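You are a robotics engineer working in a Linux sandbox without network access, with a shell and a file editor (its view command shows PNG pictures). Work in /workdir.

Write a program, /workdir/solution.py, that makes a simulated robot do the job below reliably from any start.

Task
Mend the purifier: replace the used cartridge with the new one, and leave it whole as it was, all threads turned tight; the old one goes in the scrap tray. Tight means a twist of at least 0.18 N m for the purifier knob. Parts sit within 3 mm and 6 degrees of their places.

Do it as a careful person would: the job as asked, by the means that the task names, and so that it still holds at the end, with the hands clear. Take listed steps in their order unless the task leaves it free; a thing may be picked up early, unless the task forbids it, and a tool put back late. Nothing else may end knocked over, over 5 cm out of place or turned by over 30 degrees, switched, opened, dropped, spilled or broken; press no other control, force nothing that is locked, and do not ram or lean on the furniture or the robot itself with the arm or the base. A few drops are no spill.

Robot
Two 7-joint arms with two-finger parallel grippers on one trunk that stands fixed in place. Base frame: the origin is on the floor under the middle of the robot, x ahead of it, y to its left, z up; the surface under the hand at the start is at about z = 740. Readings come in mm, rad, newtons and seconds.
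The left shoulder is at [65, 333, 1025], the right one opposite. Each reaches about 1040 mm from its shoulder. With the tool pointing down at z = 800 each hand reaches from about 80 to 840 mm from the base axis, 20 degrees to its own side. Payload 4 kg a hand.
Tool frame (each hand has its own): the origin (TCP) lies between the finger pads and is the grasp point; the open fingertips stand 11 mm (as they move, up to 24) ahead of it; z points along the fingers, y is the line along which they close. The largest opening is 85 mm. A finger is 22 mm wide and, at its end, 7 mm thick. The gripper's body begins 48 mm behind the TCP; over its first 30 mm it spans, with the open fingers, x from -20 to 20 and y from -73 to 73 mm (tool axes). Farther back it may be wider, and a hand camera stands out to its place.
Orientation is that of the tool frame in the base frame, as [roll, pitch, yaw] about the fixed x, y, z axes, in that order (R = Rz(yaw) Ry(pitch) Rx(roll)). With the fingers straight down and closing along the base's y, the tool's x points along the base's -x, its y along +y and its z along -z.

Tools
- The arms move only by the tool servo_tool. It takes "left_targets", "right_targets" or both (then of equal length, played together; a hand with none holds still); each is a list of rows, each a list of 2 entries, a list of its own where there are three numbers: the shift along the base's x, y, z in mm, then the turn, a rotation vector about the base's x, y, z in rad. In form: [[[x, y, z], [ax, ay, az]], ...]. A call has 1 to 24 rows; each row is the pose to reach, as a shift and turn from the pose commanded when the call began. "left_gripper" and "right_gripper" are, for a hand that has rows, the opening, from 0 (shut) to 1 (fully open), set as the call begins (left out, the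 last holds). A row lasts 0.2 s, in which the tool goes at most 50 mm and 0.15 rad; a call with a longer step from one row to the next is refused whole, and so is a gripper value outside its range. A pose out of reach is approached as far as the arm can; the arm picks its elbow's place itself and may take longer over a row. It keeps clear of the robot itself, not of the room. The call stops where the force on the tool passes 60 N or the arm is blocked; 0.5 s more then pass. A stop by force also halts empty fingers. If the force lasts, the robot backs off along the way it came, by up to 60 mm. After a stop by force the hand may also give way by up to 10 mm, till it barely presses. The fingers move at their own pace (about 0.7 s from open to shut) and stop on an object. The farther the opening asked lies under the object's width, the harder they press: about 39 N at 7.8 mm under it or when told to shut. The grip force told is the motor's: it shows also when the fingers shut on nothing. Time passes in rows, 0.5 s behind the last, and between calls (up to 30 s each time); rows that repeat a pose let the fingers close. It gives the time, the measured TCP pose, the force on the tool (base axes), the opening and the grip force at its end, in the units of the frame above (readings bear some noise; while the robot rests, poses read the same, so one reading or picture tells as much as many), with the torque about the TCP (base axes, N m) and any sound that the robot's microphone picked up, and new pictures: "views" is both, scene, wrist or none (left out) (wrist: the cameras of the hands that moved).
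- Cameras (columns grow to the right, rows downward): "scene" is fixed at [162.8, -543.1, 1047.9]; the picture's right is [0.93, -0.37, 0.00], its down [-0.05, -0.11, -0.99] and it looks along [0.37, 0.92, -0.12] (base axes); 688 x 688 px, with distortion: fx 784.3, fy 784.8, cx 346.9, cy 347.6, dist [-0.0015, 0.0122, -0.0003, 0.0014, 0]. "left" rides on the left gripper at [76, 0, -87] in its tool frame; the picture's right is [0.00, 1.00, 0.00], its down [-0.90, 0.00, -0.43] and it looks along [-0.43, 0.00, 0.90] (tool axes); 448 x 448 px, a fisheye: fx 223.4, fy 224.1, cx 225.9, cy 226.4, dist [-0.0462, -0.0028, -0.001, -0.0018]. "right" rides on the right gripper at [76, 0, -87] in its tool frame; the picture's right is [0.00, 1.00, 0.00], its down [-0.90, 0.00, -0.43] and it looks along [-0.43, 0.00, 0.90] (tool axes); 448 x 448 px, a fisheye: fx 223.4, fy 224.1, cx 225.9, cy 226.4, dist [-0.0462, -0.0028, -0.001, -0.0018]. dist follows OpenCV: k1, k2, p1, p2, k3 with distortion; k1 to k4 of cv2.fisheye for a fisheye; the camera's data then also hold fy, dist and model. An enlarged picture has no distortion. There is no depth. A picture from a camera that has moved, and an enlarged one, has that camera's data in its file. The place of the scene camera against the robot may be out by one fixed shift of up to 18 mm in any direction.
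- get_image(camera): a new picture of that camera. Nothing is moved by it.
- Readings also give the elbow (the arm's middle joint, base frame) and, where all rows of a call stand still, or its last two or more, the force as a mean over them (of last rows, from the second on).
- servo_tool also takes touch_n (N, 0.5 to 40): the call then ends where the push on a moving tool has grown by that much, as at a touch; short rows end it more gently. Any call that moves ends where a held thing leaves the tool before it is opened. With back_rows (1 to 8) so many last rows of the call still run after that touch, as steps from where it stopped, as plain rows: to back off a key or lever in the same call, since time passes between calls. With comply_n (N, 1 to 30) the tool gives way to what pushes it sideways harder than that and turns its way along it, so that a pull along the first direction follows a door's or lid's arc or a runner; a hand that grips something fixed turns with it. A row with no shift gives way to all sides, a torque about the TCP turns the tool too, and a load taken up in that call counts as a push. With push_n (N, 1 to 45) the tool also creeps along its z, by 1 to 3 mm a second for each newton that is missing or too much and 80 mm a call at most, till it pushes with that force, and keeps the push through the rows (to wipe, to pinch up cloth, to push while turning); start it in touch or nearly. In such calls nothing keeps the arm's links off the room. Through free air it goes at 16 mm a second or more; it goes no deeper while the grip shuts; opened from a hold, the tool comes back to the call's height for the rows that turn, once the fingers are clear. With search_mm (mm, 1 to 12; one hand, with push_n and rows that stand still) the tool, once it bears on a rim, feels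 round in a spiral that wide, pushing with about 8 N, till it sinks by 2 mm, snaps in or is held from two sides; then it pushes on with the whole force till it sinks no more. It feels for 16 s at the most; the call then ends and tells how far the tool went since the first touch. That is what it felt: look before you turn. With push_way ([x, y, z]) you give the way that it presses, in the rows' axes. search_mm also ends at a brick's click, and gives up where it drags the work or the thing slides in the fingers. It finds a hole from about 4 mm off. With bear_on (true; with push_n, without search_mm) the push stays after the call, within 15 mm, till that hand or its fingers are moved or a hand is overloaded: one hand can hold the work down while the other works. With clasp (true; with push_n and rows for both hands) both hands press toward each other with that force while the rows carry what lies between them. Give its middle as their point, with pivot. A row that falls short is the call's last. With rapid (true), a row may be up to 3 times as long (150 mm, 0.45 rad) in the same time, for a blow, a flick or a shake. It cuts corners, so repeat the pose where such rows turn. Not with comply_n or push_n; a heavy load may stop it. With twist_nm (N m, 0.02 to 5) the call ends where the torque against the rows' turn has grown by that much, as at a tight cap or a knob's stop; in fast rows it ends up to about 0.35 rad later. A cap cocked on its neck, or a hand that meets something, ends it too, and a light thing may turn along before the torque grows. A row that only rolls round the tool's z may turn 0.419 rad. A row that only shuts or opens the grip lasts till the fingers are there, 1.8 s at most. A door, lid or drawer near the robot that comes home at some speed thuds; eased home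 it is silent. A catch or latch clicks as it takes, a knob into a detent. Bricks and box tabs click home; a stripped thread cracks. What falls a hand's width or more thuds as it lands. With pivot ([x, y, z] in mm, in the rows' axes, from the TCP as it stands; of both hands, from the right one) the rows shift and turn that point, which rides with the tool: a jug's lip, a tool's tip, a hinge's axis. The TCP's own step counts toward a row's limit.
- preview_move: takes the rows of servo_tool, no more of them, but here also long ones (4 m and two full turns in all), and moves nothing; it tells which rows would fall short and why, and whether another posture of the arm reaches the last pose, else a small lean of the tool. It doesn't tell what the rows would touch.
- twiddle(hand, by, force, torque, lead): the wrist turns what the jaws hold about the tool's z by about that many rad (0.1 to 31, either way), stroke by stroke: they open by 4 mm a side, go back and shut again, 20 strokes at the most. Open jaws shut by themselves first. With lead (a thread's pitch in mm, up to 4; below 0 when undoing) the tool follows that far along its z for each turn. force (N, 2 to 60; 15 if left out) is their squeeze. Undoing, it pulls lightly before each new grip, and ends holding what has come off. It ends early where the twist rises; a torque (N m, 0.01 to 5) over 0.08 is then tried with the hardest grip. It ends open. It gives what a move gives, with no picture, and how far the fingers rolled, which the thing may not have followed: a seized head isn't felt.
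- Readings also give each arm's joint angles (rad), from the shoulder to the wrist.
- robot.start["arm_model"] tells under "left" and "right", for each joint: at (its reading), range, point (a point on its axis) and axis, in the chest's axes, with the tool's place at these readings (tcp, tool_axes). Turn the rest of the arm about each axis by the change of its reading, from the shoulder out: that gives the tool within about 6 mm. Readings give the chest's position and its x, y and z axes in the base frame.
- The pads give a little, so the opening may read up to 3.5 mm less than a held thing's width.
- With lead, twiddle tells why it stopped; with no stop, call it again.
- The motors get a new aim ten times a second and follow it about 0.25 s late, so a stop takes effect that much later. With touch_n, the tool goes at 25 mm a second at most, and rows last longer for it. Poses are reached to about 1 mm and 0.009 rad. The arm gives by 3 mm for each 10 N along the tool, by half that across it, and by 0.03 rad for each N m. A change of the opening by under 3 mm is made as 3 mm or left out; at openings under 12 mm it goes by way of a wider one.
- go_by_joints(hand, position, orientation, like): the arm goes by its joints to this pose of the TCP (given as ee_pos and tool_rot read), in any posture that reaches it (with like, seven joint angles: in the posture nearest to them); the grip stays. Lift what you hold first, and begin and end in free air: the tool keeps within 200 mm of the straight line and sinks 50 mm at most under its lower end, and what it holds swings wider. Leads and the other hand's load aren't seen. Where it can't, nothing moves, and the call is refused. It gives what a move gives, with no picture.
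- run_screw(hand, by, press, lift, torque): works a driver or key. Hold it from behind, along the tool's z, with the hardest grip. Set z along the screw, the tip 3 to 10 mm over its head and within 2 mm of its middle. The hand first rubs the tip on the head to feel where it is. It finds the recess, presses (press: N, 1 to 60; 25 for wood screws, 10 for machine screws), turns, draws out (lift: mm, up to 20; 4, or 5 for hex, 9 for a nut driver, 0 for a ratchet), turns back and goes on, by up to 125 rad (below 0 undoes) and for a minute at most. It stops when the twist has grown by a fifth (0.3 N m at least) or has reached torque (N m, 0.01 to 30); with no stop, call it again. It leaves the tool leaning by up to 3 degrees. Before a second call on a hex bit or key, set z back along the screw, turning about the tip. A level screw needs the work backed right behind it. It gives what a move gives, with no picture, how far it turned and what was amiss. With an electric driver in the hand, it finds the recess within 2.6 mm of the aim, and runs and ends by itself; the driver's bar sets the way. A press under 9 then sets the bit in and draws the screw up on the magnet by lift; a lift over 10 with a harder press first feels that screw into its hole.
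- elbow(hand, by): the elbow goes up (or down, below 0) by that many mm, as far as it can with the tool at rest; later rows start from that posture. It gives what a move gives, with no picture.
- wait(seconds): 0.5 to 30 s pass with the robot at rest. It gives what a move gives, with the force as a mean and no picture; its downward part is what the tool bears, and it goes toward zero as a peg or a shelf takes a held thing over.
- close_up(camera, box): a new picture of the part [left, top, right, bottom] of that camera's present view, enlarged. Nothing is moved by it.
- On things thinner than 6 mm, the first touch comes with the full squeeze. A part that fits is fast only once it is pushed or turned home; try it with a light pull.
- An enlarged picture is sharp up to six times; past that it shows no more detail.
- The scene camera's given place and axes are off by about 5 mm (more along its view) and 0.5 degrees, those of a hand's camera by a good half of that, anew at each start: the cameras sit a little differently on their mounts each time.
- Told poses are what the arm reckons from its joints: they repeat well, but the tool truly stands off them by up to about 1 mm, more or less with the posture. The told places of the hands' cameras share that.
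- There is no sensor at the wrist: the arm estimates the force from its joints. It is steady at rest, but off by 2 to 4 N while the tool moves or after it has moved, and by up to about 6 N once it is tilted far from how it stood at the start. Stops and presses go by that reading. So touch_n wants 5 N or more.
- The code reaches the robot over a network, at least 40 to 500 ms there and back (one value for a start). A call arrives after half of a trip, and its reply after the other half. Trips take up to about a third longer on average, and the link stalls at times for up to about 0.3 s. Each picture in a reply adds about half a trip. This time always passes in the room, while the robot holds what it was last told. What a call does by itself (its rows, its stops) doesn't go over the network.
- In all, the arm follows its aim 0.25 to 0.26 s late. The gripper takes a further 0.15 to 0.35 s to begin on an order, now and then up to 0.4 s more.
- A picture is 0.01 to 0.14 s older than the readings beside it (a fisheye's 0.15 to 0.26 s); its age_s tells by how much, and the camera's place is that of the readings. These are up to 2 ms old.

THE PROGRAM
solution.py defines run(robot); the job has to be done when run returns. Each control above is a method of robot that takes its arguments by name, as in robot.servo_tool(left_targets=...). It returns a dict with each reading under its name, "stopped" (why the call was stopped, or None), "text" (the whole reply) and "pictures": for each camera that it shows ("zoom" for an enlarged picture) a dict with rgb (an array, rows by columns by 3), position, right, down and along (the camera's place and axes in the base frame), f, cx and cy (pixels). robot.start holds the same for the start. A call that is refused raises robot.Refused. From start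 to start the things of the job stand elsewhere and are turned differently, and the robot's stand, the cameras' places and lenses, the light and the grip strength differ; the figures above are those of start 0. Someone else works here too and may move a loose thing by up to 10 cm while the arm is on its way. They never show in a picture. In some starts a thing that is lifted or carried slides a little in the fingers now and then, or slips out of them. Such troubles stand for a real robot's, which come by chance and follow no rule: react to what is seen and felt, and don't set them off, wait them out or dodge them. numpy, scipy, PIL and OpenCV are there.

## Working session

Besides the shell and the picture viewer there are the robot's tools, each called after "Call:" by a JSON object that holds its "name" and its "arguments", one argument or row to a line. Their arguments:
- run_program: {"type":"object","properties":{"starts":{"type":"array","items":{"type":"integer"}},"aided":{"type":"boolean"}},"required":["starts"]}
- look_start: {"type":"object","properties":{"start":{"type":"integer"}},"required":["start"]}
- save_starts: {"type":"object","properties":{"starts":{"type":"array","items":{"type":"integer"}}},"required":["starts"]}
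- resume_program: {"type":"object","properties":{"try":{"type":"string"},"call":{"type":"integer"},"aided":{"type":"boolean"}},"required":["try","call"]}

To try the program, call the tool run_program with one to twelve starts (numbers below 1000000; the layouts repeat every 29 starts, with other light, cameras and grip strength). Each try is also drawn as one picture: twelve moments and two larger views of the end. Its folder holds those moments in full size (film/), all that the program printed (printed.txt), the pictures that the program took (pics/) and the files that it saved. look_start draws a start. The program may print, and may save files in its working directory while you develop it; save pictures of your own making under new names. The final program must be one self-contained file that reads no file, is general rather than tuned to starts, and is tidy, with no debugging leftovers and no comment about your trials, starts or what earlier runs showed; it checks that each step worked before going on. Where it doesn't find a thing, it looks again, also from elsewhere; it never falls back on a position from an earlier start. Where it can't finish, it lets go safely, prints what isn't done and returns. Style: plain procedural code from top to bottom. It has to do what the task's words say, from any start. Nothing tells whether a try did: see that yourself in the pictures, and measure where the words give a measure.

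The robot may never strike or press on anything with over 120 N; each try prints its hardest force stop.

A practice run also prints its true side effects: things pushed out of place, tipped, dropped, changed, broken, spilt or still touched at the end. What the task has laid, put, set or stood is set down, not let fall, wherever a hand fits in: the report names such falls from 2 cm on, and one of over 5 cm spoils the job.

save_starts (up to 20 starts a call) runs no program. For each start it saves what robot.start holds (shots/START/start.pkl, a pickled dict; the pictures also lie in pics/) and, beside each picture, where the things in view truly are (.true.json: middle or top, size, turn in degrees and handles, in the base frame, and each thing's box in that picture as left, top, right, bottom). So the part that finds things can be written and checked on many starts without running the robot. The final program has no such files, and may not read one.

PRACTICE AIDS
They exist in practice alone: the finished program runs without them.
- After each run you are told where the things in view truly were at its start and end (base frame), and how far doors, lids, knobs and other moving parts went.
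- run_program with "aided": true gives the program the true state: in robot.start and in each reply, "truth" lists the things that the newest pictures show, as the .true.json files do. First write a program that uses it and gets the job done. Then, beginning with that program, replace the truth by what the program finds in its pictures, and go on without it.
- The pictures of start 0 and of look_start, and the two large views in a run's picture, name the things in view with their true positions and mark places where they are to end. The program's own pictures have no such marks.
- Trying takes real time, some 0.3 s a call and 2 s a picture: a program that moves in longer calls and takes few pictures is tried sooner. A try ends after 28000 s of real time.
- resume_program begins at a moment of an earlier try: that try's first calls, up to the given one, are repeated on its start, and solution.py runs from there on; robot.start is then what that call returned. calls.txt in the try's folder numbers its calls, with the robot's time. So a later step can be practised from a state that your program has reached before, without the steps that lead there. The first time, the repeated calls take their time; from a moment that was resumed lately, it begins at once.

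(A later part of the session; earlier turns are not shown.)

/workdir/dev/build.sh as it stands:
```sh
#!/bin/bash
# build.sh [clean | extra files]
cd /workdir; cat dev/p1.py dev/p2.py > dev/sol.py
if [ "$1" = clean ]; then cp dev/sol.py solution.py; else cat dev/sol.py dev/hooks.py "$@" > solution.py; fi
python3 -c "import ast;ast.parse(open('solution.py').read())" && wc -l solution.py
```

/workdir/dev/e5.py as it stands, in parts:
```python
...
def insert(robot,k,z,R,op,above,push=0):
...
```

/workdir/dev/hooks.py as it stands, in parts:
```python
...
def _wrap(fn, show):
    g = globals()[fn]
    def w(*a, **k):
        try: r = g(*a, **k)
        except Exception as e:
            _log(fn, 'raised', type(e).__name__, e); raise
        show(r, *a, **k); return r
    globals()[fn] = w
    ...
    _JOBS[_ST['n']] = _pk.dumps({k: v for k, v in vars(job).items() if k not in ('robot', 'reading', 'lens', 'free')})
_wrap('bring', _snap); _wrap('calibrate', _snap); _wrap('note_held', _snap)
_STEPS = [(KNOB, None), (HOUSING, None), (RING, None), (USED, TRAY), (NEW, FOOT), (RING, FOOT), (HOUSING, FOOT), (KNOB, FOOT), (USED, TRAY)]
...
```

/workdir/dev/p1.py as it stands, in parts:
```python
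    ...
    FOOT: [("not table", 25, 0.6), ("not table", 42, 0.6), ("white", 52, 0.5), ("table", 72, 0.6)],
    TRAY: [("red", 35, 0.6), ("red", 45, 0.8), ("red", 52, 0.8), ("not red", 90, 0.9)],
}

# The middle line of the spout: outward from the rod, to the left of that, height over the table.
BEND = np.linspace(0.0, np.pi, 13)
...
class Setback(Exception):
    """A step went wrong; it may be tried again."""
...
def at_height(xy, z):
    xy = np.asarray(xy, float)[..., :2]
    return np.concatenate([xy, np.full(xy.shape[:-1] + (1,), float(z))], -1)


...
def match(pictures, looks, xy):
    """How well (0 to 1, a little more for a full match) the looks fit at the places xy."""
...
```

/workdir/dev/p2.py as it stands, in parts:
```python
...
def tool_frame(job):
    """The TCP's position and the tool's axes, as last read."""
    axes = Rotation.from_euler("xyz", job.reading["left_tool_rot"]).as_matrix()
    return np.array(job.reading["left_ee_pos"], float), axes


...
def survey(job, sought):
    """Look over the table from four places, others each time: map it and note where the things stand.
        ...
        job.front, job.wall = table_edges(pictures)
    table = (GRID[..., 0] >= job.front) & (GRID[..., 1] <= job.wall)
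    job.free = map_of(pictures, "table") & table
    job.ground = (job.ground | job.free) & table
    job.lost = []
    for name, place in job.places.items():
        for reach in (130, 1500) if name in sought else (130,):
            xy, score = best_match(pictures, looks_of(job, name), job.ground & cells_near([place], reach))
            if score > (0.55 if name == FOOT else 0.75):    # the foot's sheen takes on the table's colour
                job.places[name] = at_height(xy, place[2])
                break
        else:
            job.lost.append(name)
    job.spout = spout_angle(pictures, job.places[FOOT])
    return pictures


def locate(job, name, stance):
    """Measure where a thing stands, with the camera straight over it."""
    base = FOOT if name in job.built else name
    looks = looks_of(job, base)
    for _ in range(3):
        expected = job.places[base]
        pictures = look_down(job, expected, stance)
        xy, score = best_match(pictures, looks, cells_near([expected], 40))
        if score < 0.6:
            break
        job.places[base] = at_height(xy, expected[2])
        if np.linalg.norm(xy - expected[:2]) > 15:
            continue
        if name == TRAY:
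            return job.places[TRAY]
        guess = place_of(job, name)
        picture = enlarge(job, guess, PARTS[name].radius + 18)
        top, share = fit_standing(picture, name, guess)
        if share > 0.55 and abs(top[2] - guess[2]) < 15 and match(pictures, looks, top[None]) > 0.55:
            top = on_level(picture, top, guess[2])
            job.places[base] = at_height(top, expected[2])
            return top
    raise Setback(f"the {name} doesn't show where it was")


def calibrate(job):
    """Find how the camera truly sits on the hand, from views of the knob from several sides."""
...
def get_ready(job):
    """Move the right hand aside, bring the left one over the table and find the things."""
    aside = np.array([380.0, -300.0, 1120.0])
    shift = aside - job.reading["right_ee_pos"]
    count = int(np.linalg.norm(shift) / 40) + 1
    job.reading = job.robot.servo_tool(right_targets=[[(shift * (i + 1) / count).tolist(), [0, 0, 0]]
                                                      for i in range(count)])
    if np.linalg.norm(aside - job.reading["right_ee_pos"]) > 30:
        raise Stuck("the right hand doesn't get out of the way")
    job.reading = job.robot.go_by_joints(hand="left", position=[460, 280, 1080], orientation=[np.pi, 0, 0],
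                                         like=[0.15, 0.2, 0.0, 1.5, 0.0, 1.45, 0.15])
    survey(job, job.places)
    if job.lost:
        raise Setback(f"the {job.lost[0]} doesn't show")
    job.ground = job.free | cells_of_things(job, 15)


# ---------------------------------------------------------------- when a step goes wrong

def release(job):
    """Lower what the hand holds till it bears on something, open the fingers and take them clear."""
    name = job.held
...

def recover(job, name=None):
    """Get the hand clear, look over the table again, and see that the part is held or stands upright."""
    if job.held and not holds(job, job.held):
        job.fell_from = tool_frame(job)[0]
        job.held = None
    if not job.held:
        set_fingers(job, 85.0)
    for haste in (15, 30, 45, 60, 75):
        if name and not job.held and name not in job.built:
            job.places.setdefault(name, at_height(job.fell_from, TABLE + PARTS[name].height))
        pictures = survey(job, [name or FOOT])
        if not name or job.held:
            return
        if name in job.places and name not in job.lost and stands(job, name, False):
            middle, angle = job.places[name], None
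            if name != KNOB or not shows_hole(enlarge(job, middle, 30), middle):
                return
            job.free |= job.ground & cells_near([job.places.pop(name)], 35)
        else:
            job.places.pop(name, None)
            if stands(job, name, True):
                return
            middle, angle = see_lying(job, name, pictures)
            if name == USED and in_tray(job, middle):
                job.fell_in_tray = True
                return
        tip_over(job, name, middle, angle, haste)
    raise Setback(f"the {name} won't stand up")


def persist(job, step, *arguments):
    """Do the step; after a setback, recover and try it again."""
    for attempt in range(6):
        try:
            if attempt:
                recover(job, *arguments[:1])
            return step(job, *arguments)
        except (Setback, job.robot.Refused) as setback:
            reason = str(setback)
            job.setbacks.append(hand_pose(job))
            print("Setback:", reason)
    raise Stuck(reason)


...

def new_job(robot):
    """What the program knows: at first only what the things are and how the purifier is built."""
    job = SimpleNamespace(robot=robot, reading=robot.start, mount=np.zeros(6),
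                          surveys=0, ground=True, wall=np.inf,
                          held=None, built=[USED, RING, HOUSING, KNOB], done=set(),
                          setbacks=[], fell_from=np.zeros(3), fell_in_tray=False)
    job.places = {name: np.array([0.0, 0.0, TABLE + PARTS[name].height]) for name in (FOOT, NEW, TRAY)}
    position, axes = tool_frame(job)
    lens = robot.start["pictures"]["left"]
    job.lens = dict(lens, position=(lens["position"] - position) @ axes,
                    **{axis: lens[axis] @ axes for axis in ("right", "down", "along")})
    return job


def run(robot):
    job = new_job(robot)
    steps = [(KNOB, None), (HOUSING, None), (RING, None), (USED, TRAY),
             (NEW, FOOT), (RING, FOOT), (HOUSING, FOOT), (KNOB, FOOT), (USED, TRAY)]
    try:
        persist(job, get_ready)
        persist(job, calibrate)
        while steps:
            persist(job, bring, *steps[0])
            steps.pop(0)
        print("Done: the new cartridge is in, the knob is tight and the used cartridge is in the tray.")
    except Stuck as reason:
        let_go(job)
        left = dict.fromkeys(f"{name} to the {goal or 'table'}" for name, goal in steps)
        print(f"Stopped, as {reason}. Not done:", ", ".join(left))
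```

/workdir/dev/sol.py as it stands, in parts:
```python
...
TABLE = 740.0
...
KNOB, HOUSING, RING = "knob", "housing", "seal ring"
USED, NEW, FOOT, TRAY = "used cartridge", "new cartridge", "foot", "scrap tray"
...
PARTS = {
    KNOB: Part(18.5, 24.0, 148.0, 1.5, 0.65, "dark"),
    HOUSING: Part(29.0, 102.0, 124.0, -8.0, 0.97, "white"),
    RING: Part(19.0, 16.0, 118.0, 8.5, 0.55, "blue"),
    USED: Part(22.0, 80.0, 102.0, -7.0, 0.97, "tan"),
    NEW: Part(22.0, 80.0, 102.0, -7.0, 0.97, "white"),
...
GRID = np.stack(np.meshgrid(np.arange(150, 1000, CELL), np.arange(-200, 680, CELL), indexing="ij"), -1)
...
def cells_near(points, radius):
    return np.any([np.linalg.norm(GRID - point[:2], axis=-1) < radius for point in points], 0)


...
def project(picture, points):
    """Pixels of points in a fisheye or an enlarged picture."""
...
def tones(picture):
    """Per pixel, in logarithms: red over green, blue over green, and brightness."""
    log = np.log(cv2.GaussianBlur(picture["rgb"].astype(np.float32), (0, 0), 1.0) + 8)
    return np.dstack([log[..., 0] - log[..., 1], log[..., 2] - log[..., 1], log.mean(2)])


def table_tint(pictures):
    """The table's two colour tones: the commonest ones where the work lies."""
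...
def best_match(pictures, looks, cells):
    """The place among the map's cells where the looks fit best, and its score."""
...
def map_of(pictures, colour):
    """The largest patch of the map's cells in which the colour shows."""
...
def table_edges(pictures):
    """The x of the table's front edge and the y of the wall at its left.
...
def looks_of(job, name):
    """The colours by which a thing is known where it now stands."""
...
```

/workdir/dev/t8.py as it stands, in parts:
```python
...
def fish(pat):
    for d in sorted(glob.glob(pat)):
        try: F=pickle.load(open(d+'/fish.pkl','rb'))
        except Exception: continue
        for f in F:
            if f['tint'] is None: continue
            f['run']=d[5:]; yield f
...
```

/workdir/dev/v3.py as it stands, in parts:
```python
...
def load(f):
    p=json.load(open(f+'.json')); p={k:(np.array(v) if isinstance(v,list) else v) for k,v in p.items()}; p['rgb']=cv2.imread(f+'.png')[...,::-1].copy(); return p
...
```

```bash
cd /workdir; nproc; cat > dev/t31.py <<'E'
import sys,pickle,glob,os; sys.path.insert(0,'dev')
import sol
from sol import *
from multiprocessing import Pool
import importlib
TN={KNOB: 'purifier knob', HOUSING: 'purifier housing', RING: 'seal ring', USED: 'used cartridge', NEW: 'new cartridge', FOOT: 'purifier foot', TRAY: 'scrap tray'}
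def variant(sigma, gain=1.0):
    def colour_masks(picture, tint, hidden):
        tone = tones(picture)
        red, blue = tone[..., 0] - tint[0], tone[..., 1] - tint[1]
        paleness = (0.05 * red + 0.12 * blue) / 0.0169
        off_hue = np.abs(0.92 * red - 0.38 * blue)
        rows, columns = np.indices(red.shape)
        seen = (np.hypot(columns - picture["cx"], rows - picture["cy"]) < 0.48 * len(rows)).astype(np.uint8)
        for points in hidden:
            cv2.fillConvexPoly(seen, cv2.convexHull(project(picture, points).astype(np.int32)), 0)
        green = (paleness < 0.5) & (paleness > -2) & (off_hue < 0.07) & (seen > 0)
        if sigma:
            w=(green&(paleness<gain)).astype(np.float32)
            local=cv2.GaussianBlur(paleness.astype(np.float32)*w,(0,0),sigma)/(cv2.GaussianBlur(w,(0,0),sigma)+0.02)
            paleness=paleness-local
            green = (paleness < 0.5) & (paleness > -2) & (off_hue < 0.07) & (seen > 0)
        light = tone[..., 2] - np.median(tone[..., 2][green if green.any() else seen > 0])
        grey = (off_hue < 0.2) & (paleness > -0.3) & (paleness < 2.6)
        masks = {"seen": seen > 0,"table": green & (light > -1.0),"white": grey & (paleness > 0.4) & (light > -0.4),
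            "dark": (grey & (light < -0.35)) | ((light < -1.0) & (red < 0.4) & (red > -0.3)),
            "blue": (red < 0.1) & (blue - red > 0.28),"tan": (red > 0.12) & (red < 0.45) & (blue < -0.15),"red": red > 0.5}
        masks["ground"] = masks["table"] | masks["red"]
        return {name: (mask & (seen > 0)).astype(np.float32) for name, mask in masks.items()}
    return colour_masks
V={'old':variant(0),'s30':variant(30,0.5),'s30/.2':variant(30,0.2),'s50/.2':variant(50,0.2)}
def one(run):
    F=pickle.load(open(run+'/fish.pkl','rb'))
    if len(F)<6 or F[0]['tint'] is not None or not F[5]['truth']: return None
    out={}
    for vn,cm in V.items():
        shots=[f['shot'] for f in F[:4]]
        tint=table_tint([p for p,_ in shots]); pics=[dict(p,masks=cm(p,tint,o)) for p,o in shots]
        front,wall=table_edges(pics); table=(GRID[...,0]>=front)&(GRID[...,1]<=wall)
        job=SimpleNamespace(places={n:np.array([0,0,TABLE+PARTS[n].height]) for n in (FOOT,NEW,TRAY)},built=[USED,RING,HOUSING,KNOB])
        T={}
        for f in F[:5]: T.update(f['truth'])
        r=dict(front=front,wall=wall,free=int((map_of(pics,'table')&table).sum()))
        for n in (FOOT,NEW,TRAY):
            t=T.get(TN[KNOB if n==FOOT else n])
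            if t is None: continue
            near=cells_near([np.array(t['centre'])],45 if n!=NEW else 25)
            xy,s=best_match(pics,looks_of(job,n),near); _,s2=best_match(pics,looks_of(job,n),table&~cells_near([np.array(t['centre'])],80))
            r[n]=(s,s2,np.linalg.norm(xy-t['centre'][:2]))
        loc=[]
        for f in F[4:]:
            p,o=f['shot']
            if f['tint'] is None or p['position'][2]>1130 and abs(f['tcp'][0][2]-1060)<3: continue
            for n,pl in f['places'].items():
                if np.linalg.norm(p['position'][:2]-pl[:2])<6 and n!=f['held']:
                    t=f['truth'].get(TN[n])
                    if t is None or t['tilt']>5 or np.linalg.norm(np.array(t['centre'][:2])-pl[:2])>(35 if n==FOOT else 12): continue
                    j=SimpleNamespace(places=f['places'],built=f['built'])
                    xy,s=best_match([dict(p,masks=cm(p,f['tint'],o))],looks_of(j,n),cells_near([pl],40))
                    loc.append((n,f['n'],s,np.linalg.norm(xy-pl[:2])))
        r['loc']=loc; out[vn]=r
    return run,out
if __name__=='__main__':
    runs=sorted(os.path.dirname(p) for p in glob.glob('runs/*/fish.pkl'))
    cv2.setNumThreads(1)
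    with Pool(4) as P: R=[r for r in P.map(one,runs) if r]
    pickle.dump(R,open('dev/t31.pkl','wb')); print(len(R))
    np.set_printoptions(precision=2,suppress=True,linewidth=200)
    for vn in V:
        print('==',vn)
        for n in (FOOT,NEW,TRAY):
            a=np.array([o[vn][n] for _,o in R if n in o[vn]]); print(' survey',n,'low',np.sort(a[:,0])[:7],'false',np.sort(a[:,1])[::-1][:5],'err',np.sort(a[:,2])[::-1][:3])
        for n in PARTS:
            a=np.array([l[2:] for _,o in R for l in o[vn]['loc'] if l[0]==n]); print(' local',n,len(a),np.sort(a[:,0])[:12],'off',np.sort(a[:,1])[::-1][:4])
        print(' dfront',sorted(int(o[vn]['front']-o['old']['front']) for _,o in R)[::8],' dwall',sorted(int(o[vn]['wall']-o['old']['wall']) for _,o in R)[::8],' dfree',sorted(o[vn]['free']-o['old']['free'] for _,o in R)[::8])
E
time OMP_NUM_THREADS=1 python3 dev/t31.py
```

```text
2
77
== old
 survey foot low [0.   0.   0.   0.01 0.01 0.01 0.01] false [0.81 0.79 0.79 0.76 0.74] err [38.38 37.41 36.34]
 survey new cartridge low [0.08 0.08 0.09 0.1  0.12 0.36 1.01] false [0.86 0.78 0.77 0.75 0.74] err [30.87 29.99 29.91]
 survey scrap tray low [1.02 1.02 1.02 1.02 1.02 1.02 1.02] false [0.72 0.71 0.68 0.67 0.67] err [11.17  8.29  8.19]
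 local knob 110 [1.04 1.04 1.05 1.05 1.05 1.05 1.05 1.05 1.05 1.05 1.05 1.05] off [8.15 7.11 6.9  6.4 ]
 local housing 98 [1.01 1.05 1.05 1.05 1.05 1.05 1.05 1.05 1.05 1.05 1.05 1.05] off [13.66  5.39  3.66  2.66]
 local seal ring 107 [1.04 1.04 1.05 1.05 1.05 1.05 1.05 1.05 1.05 1.05 1.05 1.05] off [4.72 4.58 4.55 3.49]
 local used cartridge 158 [1.05 1.05 1.05 1.05 1.05 1.05 1.05 1.05 1.05 1.05 1.05 1.05] off [10.49  8.55  3.66  3.64]
 local new cartridge 54 [1.03 1.04 1.04 1.04 1.04 1.04 1.04 1.04 1.04 1.04 1.04 1.04] off [7.81 6.03 5.41 5.13]
 local foot 791 [0.   0.   0.   0.   0.   0.   0.   0.03 0.04 0.04 0.04 0.05] off [61.73 44.56 40.82 39.78]
 local scrap tray 207 [1.02 1.02 1.03 1.05 1.05 1.05 1.05 1.05 1.05 1.05 1.05 1.05] off [12.29 10.4  10.1   8.88]
 dfront [0, 0, 0, 0, 0, 0, 0, 0, 0, 0]  dwall [0, 0, 0, 0, 0, 0, 0, 0, 0, 0]  dfree [0, 0, 0, 0, 0, 0, 0, 0, 0, 0]
== s30
 survey foot low [0.   0.   0.   0.01 0.01 0.01 0.01] false [0.8  0.79 0.77 0.75 0.75] err [38.4  37.46 36.37]
 survey new cartridge low [0.11 0.12 0.13 0.14 0.14 0.43 0.99] false [0.98 0.98 0.88 0.88 0.87] err [35.01 32.61 30.57]
 survey scrap tray low [1.02 1.02 1.02 1.02 1.02 1.02 1.02] false [0.72 0.71 0.68 0.67 0.67] err [11.17  8.29  8.19]
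 local knob 110 [1.   1.02 1.03 1.04 1.04 1.04 1.04 1.04 1.05 1.05 1.05 1.05] off [19.95 13.8  11.64  8.22]
 local housing 98 [0.93 1.05 1.05 1.05 1.05 1.05 1.05 1.05 1.05 1.05 1.05 1.05] off [14.22  5.58  3.57  2.74]
 local seal ring 107 [1.04 1.04 1.05 1.05 1.05 1.05 1.05 1.05 1.05 1.05 1.05 1.05] off [4.71 4.58 4.54 3.49]
 local used cartridge 158 [1.05 1.05 1.05 1.05 1.05 1.05 1.05 1.05 1.05 1.05 1.05 1.05] off [10.49  8.55  3.66  3.64]
 local new cartridge 54 [1.03 1.04 1.04 1.04 1.04 1.04 1.04 1.04 1.04 1.04 1.04 1.04] off [7.88 6.03 5.42 5.02]
 local foot 791 [0.   0.   0.   0.   0.   0.   0.   0.06 0.06 0.07 0.08 0.08] off [61.72 56.05 43.75 39.78]
 local scrap tray 207 [1.02 1.02 1.03 1.05 1.05 1.05 1.05 1.05 1.05 1.05 1.05 1.05] off [12.29 10.4  10.1   8.88]
 dfront [-3, 0, 0, 0, 0, 0, 0, 0, 0, 0]  dwall [-15, -6, -3, -3, -3, 0, 0, 0, 0, 6]  dfree [-2066, -475, -255, 74, 208, 325, 522, 710, 985, 1153]
== s30/.2
 survey foot low [0.   0.01 0.01 0.01 0.01 0.01 0.01] false [1.   1.   1.   0.99 0.99] err [38.4  37.48 36.36]
 survey new cartridge low [0.1  0.1  0.15 0.16 0.17 0.43 0.95] false [0.87 0.82 0.78 0.74 0.73] err [32.03 31.43 27.33]
 survey scrap tray low [1.02 1.02 1.02 1.02 1.02 1.02 1.02] false [0.72 0.71 0.68 0.67 0.67] err [11.17  8.29  8.19]
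 local knob 110 [1.02 1.02 1.03 1.04 1.04 1.04 1.04 1.04 1.04 1.05 1.05 1.05] off [19.87 17.95  8.02  7.22]
 local housing 98 [0.93 1.05 1.05 1.05 1.05 1.05 1.05 1.05 1.05 1.05 1.05 1.05] off [14.15  5.54  3.61  2.75]
 local seal ring 107 [1.04 1.04 1.05 1.05 1.05 1.05 1.05 1.05 1.05 1.05 1.05 1.05] off [4.74 4.58 4.55 3.49]
 local used cartridge 158 [1.05 1.05 1.05 1.05 1.05 1.05 1.05 1.05 1.05 1.05 1.05 1.05] off [10.49  8.55  3.66  3.64]
 local new cartridge 54 [1.03 1.04 1.04 1.04 1.04 1.04 1.04 1.04 1.04 1.04 1.04 1.04] off [7.9  6.03 5.41 5.03]
 local foot 791 [0.   0.   0.   0.   0.   0.   0.   0.08 0.08 0.09 0.09 0.09] off [61.39 59.61 53.87 45.31]
 local scrap tray 207 [1.02 1.02 1.03 1.05 1.05 1.05 1.05 1.05 1.05 1.05 1.05 1.05] off [12.29 10.4  10.1   8.88]
 dfront [-3, 0, 0, 0, 0, 0, 0, 0, 0, 0]  dwall [-21, -12, -6, -3, -3, -3, -3, 0, 0, 0]  dfree [-4007, -2467, -1934, -1595, -1040, -627, -481, -443, -286, -244]
== s50/.2
 survey foot low [0.   0.01 0.01 0.01 0.01 0.01 0.01] false [1.   1.   0.98 0.93 0.93] err [38.39 37.46 36.36]
 survey new cartridge low [0.09 0.1  0.1  0.11 0.12 0.42 0.96] false [0.74 0.71 0.69 0.61 0.6 ] err [31.37 30.85 18.52]
 survey scrap tray low [1.02 1.02 1.02 1.02 1.02 1.02 1.02] false [0.72 0.71 0.68 0.67 0.67] err [11.17  8.29  8.19]
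 local knob 110 [1.02 1.02 1.04 1.04 1.04 1.04 1.04 1.04 1.05 1.05 1.05 1.05] off [17.18 16.16  8.1   7.25]
 local housing 98 [0.93 1.05 1.05 1.05 1.05 1.05 1.05 1.05 1.05 1.05 1.05 1.05] off [13.51  5.47  3.6   2.72]
 local seal ring 107 [1.04 1.04 1.05 1.05 1.05 1.05 1.05 1.05 1.05 1.05 1.05 1.05] off [4.78 4.58 4.58 3.49]
 local used cartridge 158 [1.05 1.05 1.05 1.05 1.05 1.05 1.05 1.05 1.05 1.05 1.05 1.05] off [10.49  8.55  3.66  3.64]
 local new cartridge 54 [1.03 1.04 1.04 1.04 1.04 1.04 1.04 1.04 1.04 1.04 1.04 1.04] off [7.9  6.01 5.49 5.06]
 local foot 791 [0.   0.   0.   0.   0.   0.   0.   0.07 0.07 0.08 0.09 0.09] off [61.18 58.54 48.27 45.56]
 local scrap tray 207 [1.02 1.02 1.03 1.05 1.05 1.05 1.05 1.05 1.05 1.05 1.05 1.05] off [12.29 10.4  10.1   8.88]
 dfront [-3, 0, 0, 0, 0, 0, 0, 0, 0, 0]  dwall [-21, -9, -6, -3, -3, -3, -2, 0, 0, 0]  dfree [-4289, -3190, -2388, -1943, -1582, -889, -581, -506, -418, -383]
real	4m54.583s
user	9m31.443s
sys	0m5.143s
```

```bash
cd /workdir; cat > dev/t32.py <<'E'
import sys,pickle; sys.path.insert(0,'dev')
from sol import *
R=pickle.load(open('dev/t31.pkl','rb'))
np.set_printoptions(precision=2,suppress=True,linewidth=200)
V=list(R[0][1])
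rows=[(o['old'][FOOT][0]-o['old'][FOOT][1],r,[o[v][FOOT][:2] for v in V]) for r,o in R if FOOT in o['old'] and o['old'][FOOT][0]>0.4]
print(len(rows),V)
for d,r,a in sorted(rows)[:16]: print(r,np.array(a).ravel())
rows=[]
for r,o in R:
    for i,l in enumerate(o['old']['loc']):
        if l[0]==FOOT and max(o[v]['loc'][i][2] for v in V)>0.55: rows.append((min(o[v]['loc'][i][2] for v in V),r,l[1],[o[v]['loc'][i][2] for v in V],[o[v]['loc'][i][3] for v in V]))
print(len(rows))
for d,r,n,a,b in sorted(rows)[:25]: print(r,n,np.array(a),np.array(b))
E
python3 dev/t32.py
```

```text
63 ['old', 's30', 's30/.2', 's50/.2']
runs/044_start112 [0.64 0.51 0.72 0.35 0.91 0.66 0.94 1.  ]
runs/014_start0 [1.   0.81 1.   0.75 1.01 0.75 1.01 0.75]
runs/016_start0 [1.   0.79 1.   0.75 1.01 0.75 1.01 0.74]
runs/044_start111 [1.02 0.79 1.02 0.72 1.03 0.85 1.02 1.  ]
runs/017_start45 [1.01 0.76 1.02 0.77 1.03 0.68 1.03 0.71]
runs/015_start0 [1.   0.74 1.   0.74 1.01 0.73 1.01 0.73]
runs/044_start107 [1.01 0.73 1.03 0.8  1.03 0.68 1.03 0.72]
runs/044_start103 [1.01 0.68 1.02 0.64 1.03 0.7  1.03 0.64]
runs/014_start16 [1.01 0.68 1.02 0.66 1.03 0.64 1.03 0.63]
runs/044_start106 [1.01 0.68 1.02 0.52 1.03 0.75 1.03 0.68]
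runs/016_start16 [1.01 0.67 1.02 0.67 1.03 0.63 1.03 0.62]
runs/015_start16 [1.01 0.66 1.02 0.67 1.03 0.63 1.03 0.67]
runs/044_start104 [0.56 0.21 0.75 0.22 1.03 0.21 1.03 0.21]
runs/014_start3 [1.03 0.68 1.03 0.43 1.04 0.7  1.04 0.6 ]
runs/044_start110 [0.87 0.5  0.84 0.58 0.89 0.75 0.89 0.87]
runs/018_start42 [1.01 0.63 1.03 0.54 1.04 0.66 1.03 0.59]
766
runs/044_start108 243 [0.87 0.41 1.05 1.05] [11.34 13.22  1.31  1.38]
runs/044_start104 142 [0.58 0.87 1.05 1.05] [11.96  6.13 12.09 11.74]
runs/044_start104 139 [0.61 0.79 1.05 1.05] [8.01 6.18 8.55 8.22]
runs/040_start43 13 [0.73 0.64 1.04 1.03] [9.03 9.07 5.42 5.34]
runs/040_start43 250 [0.8  0.64 1.03 1.03] [8.71 1.5  0.68 0.68]
runs/044_start104 136 [0.76 0.95 1.05 1.05] [10.47 16.03  2.25  2.35]
runs/044_start112 406 [0.92 0.79 1.04 1.05] [5.22 5.65 0.24 0.29]
runs/026_start39 35 [0.8  0.88 0.91 0.91] [6.22 0.33 1.81 2.61]
runs/024_start39 21 [0.81 0.89 0.9  0.9 ] [12.53 11.2   7.41  7.3 ]
runs/039_start46 138 [0.82 0.89 0.89 0.81] [1.43 1.74 1.74 1.37]
runs/026_start39 116 [0.81 0.9  0.9  0.9 ] [ 9.16 12.84  4.98  4.64]
runs/039_start46 204 [0.82 0.97 0.89 0.83] [1.36 2.05 3.16 1.35]
runs/039_start46 201 [0.83 0.88 0.83 0.83] [1.43 1.08 1.46 1.43]
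runs/026_start39 32 [0.83 0.9  0.92 0.92] [2.12 1.44 0.78 1.56]
runs/044_start104 104 [0.85 1.03 1.05 1.05] [6.61 1.47 0.56 0.55]
runs/024_start39 24 [0.85 0.91 0.91 0.91] [1.32 1.46 0.7  1.6 ]
runs/026_start39 29 [0.85 0.9  0.9  0.9 ] [11.26 12.02  7.67  7.71]
runs/024_start39 27 [0.85 0.89 0.92 0.92] [6.54 1.23 0.82 1.41]
runs/026_start39 23 [0.85 0.9  0.9  0.9 ] [5.26 1.42 0.94 0.93]
runs/039_start46 207 [0.85 0.9  0.85 0.85] [1.35 0.42 1.35 1.35]
runs/039_start56 195 [0.93 0.86 0.87 0.87] [0.   0.48 0.45 0.45]
runs/039_start46 222 [0.86 0.93 0.86 0.86] [5. 5. 5. 5.]
runs/039_start46 180 [0.86 0.92 0.86 0.86] [0.58 1.55 0.57 0.57]
runs/039_start46 183 [0.93 0.93 0.93 0.87] [0.47 0.96 0.47 1.29]
runs/040_start30 230 [0.87 0.87 0.87 0.87] [3.16 3.16 3.16 3.16]
```

```bash
cd /workdir; grep -A2 -H "  match 1 .* 0\.\(2[5-9]\|[345][0-9]\)$" runs/02[4-9]*/log.txt runs/0[34]*/log.txt | sed 's/runs\///; s/log.txt.//; s/array//g; s/  */ /g' | cut -c1-150 | head -60
```

```text
040_start85/147 446.2 match 1 not table table 560 -> [661.65 181.15] 0.27
040_start85/147 446.2 locate raised Setback the foot doesn't show where it was
040_start85/147 446.2 bring raised Setback the foot doesn't show where it was
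--
044_start104/142 427.4 match 1 not table table 556 -> [503.35 92.64] 0.58
044_start104/142 427.4 locate raised Setback the foot doesn't show where it was
044_start104/142 427.4 bring raised Setback the foot doesn't show where it was
```

```bash
cd /workdir; cp dev/p1.py dev/p1.bak044; cp dev/p2.py dev/p2.bak044; python3 - <<'E'
p='dev/p2.py'; s=open(p).read()
def rep(a,b):
    global s
    assert s.count(a)==1,(a,s.count(a)); s=s.replace(a,b)
rep('''            if score > (0.55 if name == FOOT else 0.75):    # the foot's sheen takes on the table's colour
''','''            if score > (FAIR_MATCH if name == FOOT else GOOD_MATCH):    # the foot's sheen takes on the table's colour
''')
rep("        if score < 0.6:\n            break","        if score < FAIR_MATCH:\n            break")
rep("match(pictures, looks, top[None]) > 0.55:","match(pictures, looks, top[None]) > FAIR_MATCH:")
rep('''    """Move the right hand aside, bring the left one over the table and find the things."""''','''    """Move the right hand aside and bring the left one over the table."""''')
rep('''like=[0.15, 0.2, 0.0, 1.5, 0.0, 1.45, 0.15])
    survey(job, job.places)
    if job.lost:
        raise Setback(f"the {job.lost[0]} doesn't show")
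    job.ground''','''like=[0.15, 0.2, 0.0, 1.5, 0.0, 1.45, 0.15])


def find_things(job):
    """Search the whole table for the purifier, the new cartridge and the tray."""
    job.places = {name: at_height([0, 0], TABLE + PARTS[name].height) for name in (FOOT, NEW, TRAY)}
    survey(job, job.places)
    if job.lost:
        raise Setback(f"the {job.lost[0]} doesn't show")
    calibrate(job)
    job.ground''')
rep("def recover(job, name=None):","def recover(job, name):")
rep("        if name and not job.held and name not in job.built:","        if not job.held and name not in job.built:")
rep("survey(job, [name or FOOT])\n        if not name or job.held:","survey(job, [name])\n        if job.held:")
rep('''    """Do the step; after a setback, recover and try it again."""
    for attempt in range(6):
        try:
            if attempt:
                recover(job, *arguments[:1])
''','''    """Do the step; after a setback, recover the part that it handles and try it again."""
    for attempt in range(6):
        try:
            if attempt and arguments:
                recover(job, arguments[0])
''')
rep('''    job.places = {name: np.array([0.0, 0.0, TABLE + PARTS[name].height]) for name in (FOOT, NEW, TRAY)}
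''','')
rep("        persist(job, calibrate)\n","        persist(job, find_things)\n")
open(p,'w').write(s)
p='dev/p1.py'; s=open(p).read()
rep('''# The middle line of the spout''','''FAIR_MATCH, GOOD_MATCH = 0.4, 0.75      # scores of such looks: with a check of the rims to follow, and without

# The middle line of the spout''')
s=s.replace('''("not red", 90, 0.9)],
}

FAIR_MATCH''','''("not red", 90, 0.9)],
}
FAIR_MATCH''')
open(p,'w').write(s)
p='dev/hooks.py'; s=open(p).read()
s=s.replace("_wrap('calibrate', _snap)","_wrap('find_things', _snap)")
open(p,'w').write(s)
E
grep -n "FAIR_MATCH\|GOOD_MATCH" dev/p1.py dev/p2.py; awk 'length>120' dev/p1.py dev/p2.py
```

```text
dev/p1.py:83:FAIR_MATCH, GOOD_MATCH = 0.4, 0.75      # scores of such looks: with a check of the rims to follow, and without
dev/p2.py:309:            if score > (FAIR_MATCH if name == FOOT else GOOD_MATCH):    # the foot's sheen takes on the table's colour
dev/p2.py:326:        if score < FAIR_MATCH:
dev/p2.py:336:        if share > 0.55 and abs(top[2] - guess[2]) < 15 and match(pictures, looks, top[None]) > FAIR_MATCH:
```

```bash
cd /workdir; python3 - <<'E'
p='dev/p2.py'; s=open(p).read()
def rep(a,b):
    global s
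    assert s.count(a)==1,(a,s.count(a)); s=s.replace(a,b)
i=s.index('def new_job'); j=s.index('def run(')
s=s[:i]+'''def new_job(robot):
    """What the program knows: at first only how the purifier is built and the hand's camera."""
    job = SimpleNamespace(
        robot=robot, reading=robot.start,
        lens=None, mount=np.zeros(6),               # the camera in the tool frame, and the error of its place
        surveys=0, tint=None, front=0.0, wall=np.inf,
        free=None, ground=True,                     # the map's cells that are bare table, and those that ever were
        places={}, lost=[], spout=0.0,              # what stands on the table, and what the last survey missed
        built=[USED, RING, HOUSING, KNOB],          # the parts on the rod, from the foot up
        held=None, hold=None, lean=0.0,             # the part in the hand, and how it sits there
        done=set(), setbacks=[], fell_from=np.zeros(3), fell_in_tray=False)
    position, axes = tool_frame(job)
    lens = robot.start["pictures"]["left"]
    job.lens = dict(lens, position=(lens["position"] - position) @ axes,
                    **{axis: lens[axis] @ axes for axis in ("right", "down", "along")})
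    return job


'''+s[j:]
open(p,'w').write(s)
p='dev/p1.py'; s=open(p).read()
rep("# scores of such looks: with a check of the rims to follow, and without","# scores of such looks, where 1 is a full match")
open(p,'w').write(s)
E
dev/build.sh clean; python3 -m pyflakes solution.py 2>&1 | head; awk 'length>120' solution.py; python3 - <<'E'
import ast,re
s=open('/workdir/solution.py').read(); t=ast.parse(s)
names=[n.name for n in t.body if isinstance(n,(ast.FunctionDef,ast.ClassDef))]
for n in t.body:
    if isinstance(n,ast.Assign):
        names+=[x.id for tg in n.targets for x in ast.walk(tg) if isinstance(x,ast.Name)]
print([n for n in names if len(re.findall(r'\b'+n+r'\b',s))<2])
print(sorted(set(re.findall(r'job\.(\w+)',s))))
print([w for w in ('truth','open(','pickle','start 0','trial') if w in s])
E
```

```text
1208 solution.py
python3.13: No module named pyflakes
['run']
['built', 'done', 'fell_from', 'fell_in_tray', 'free', 'front', 'ground', 'held', 'hold', 'lean', 'lens', 'lost', 'mount', 'places', 'reading', 'robot', 'setbacks', 'spout', 'surveys', 'tint', 'wall']
[]
```

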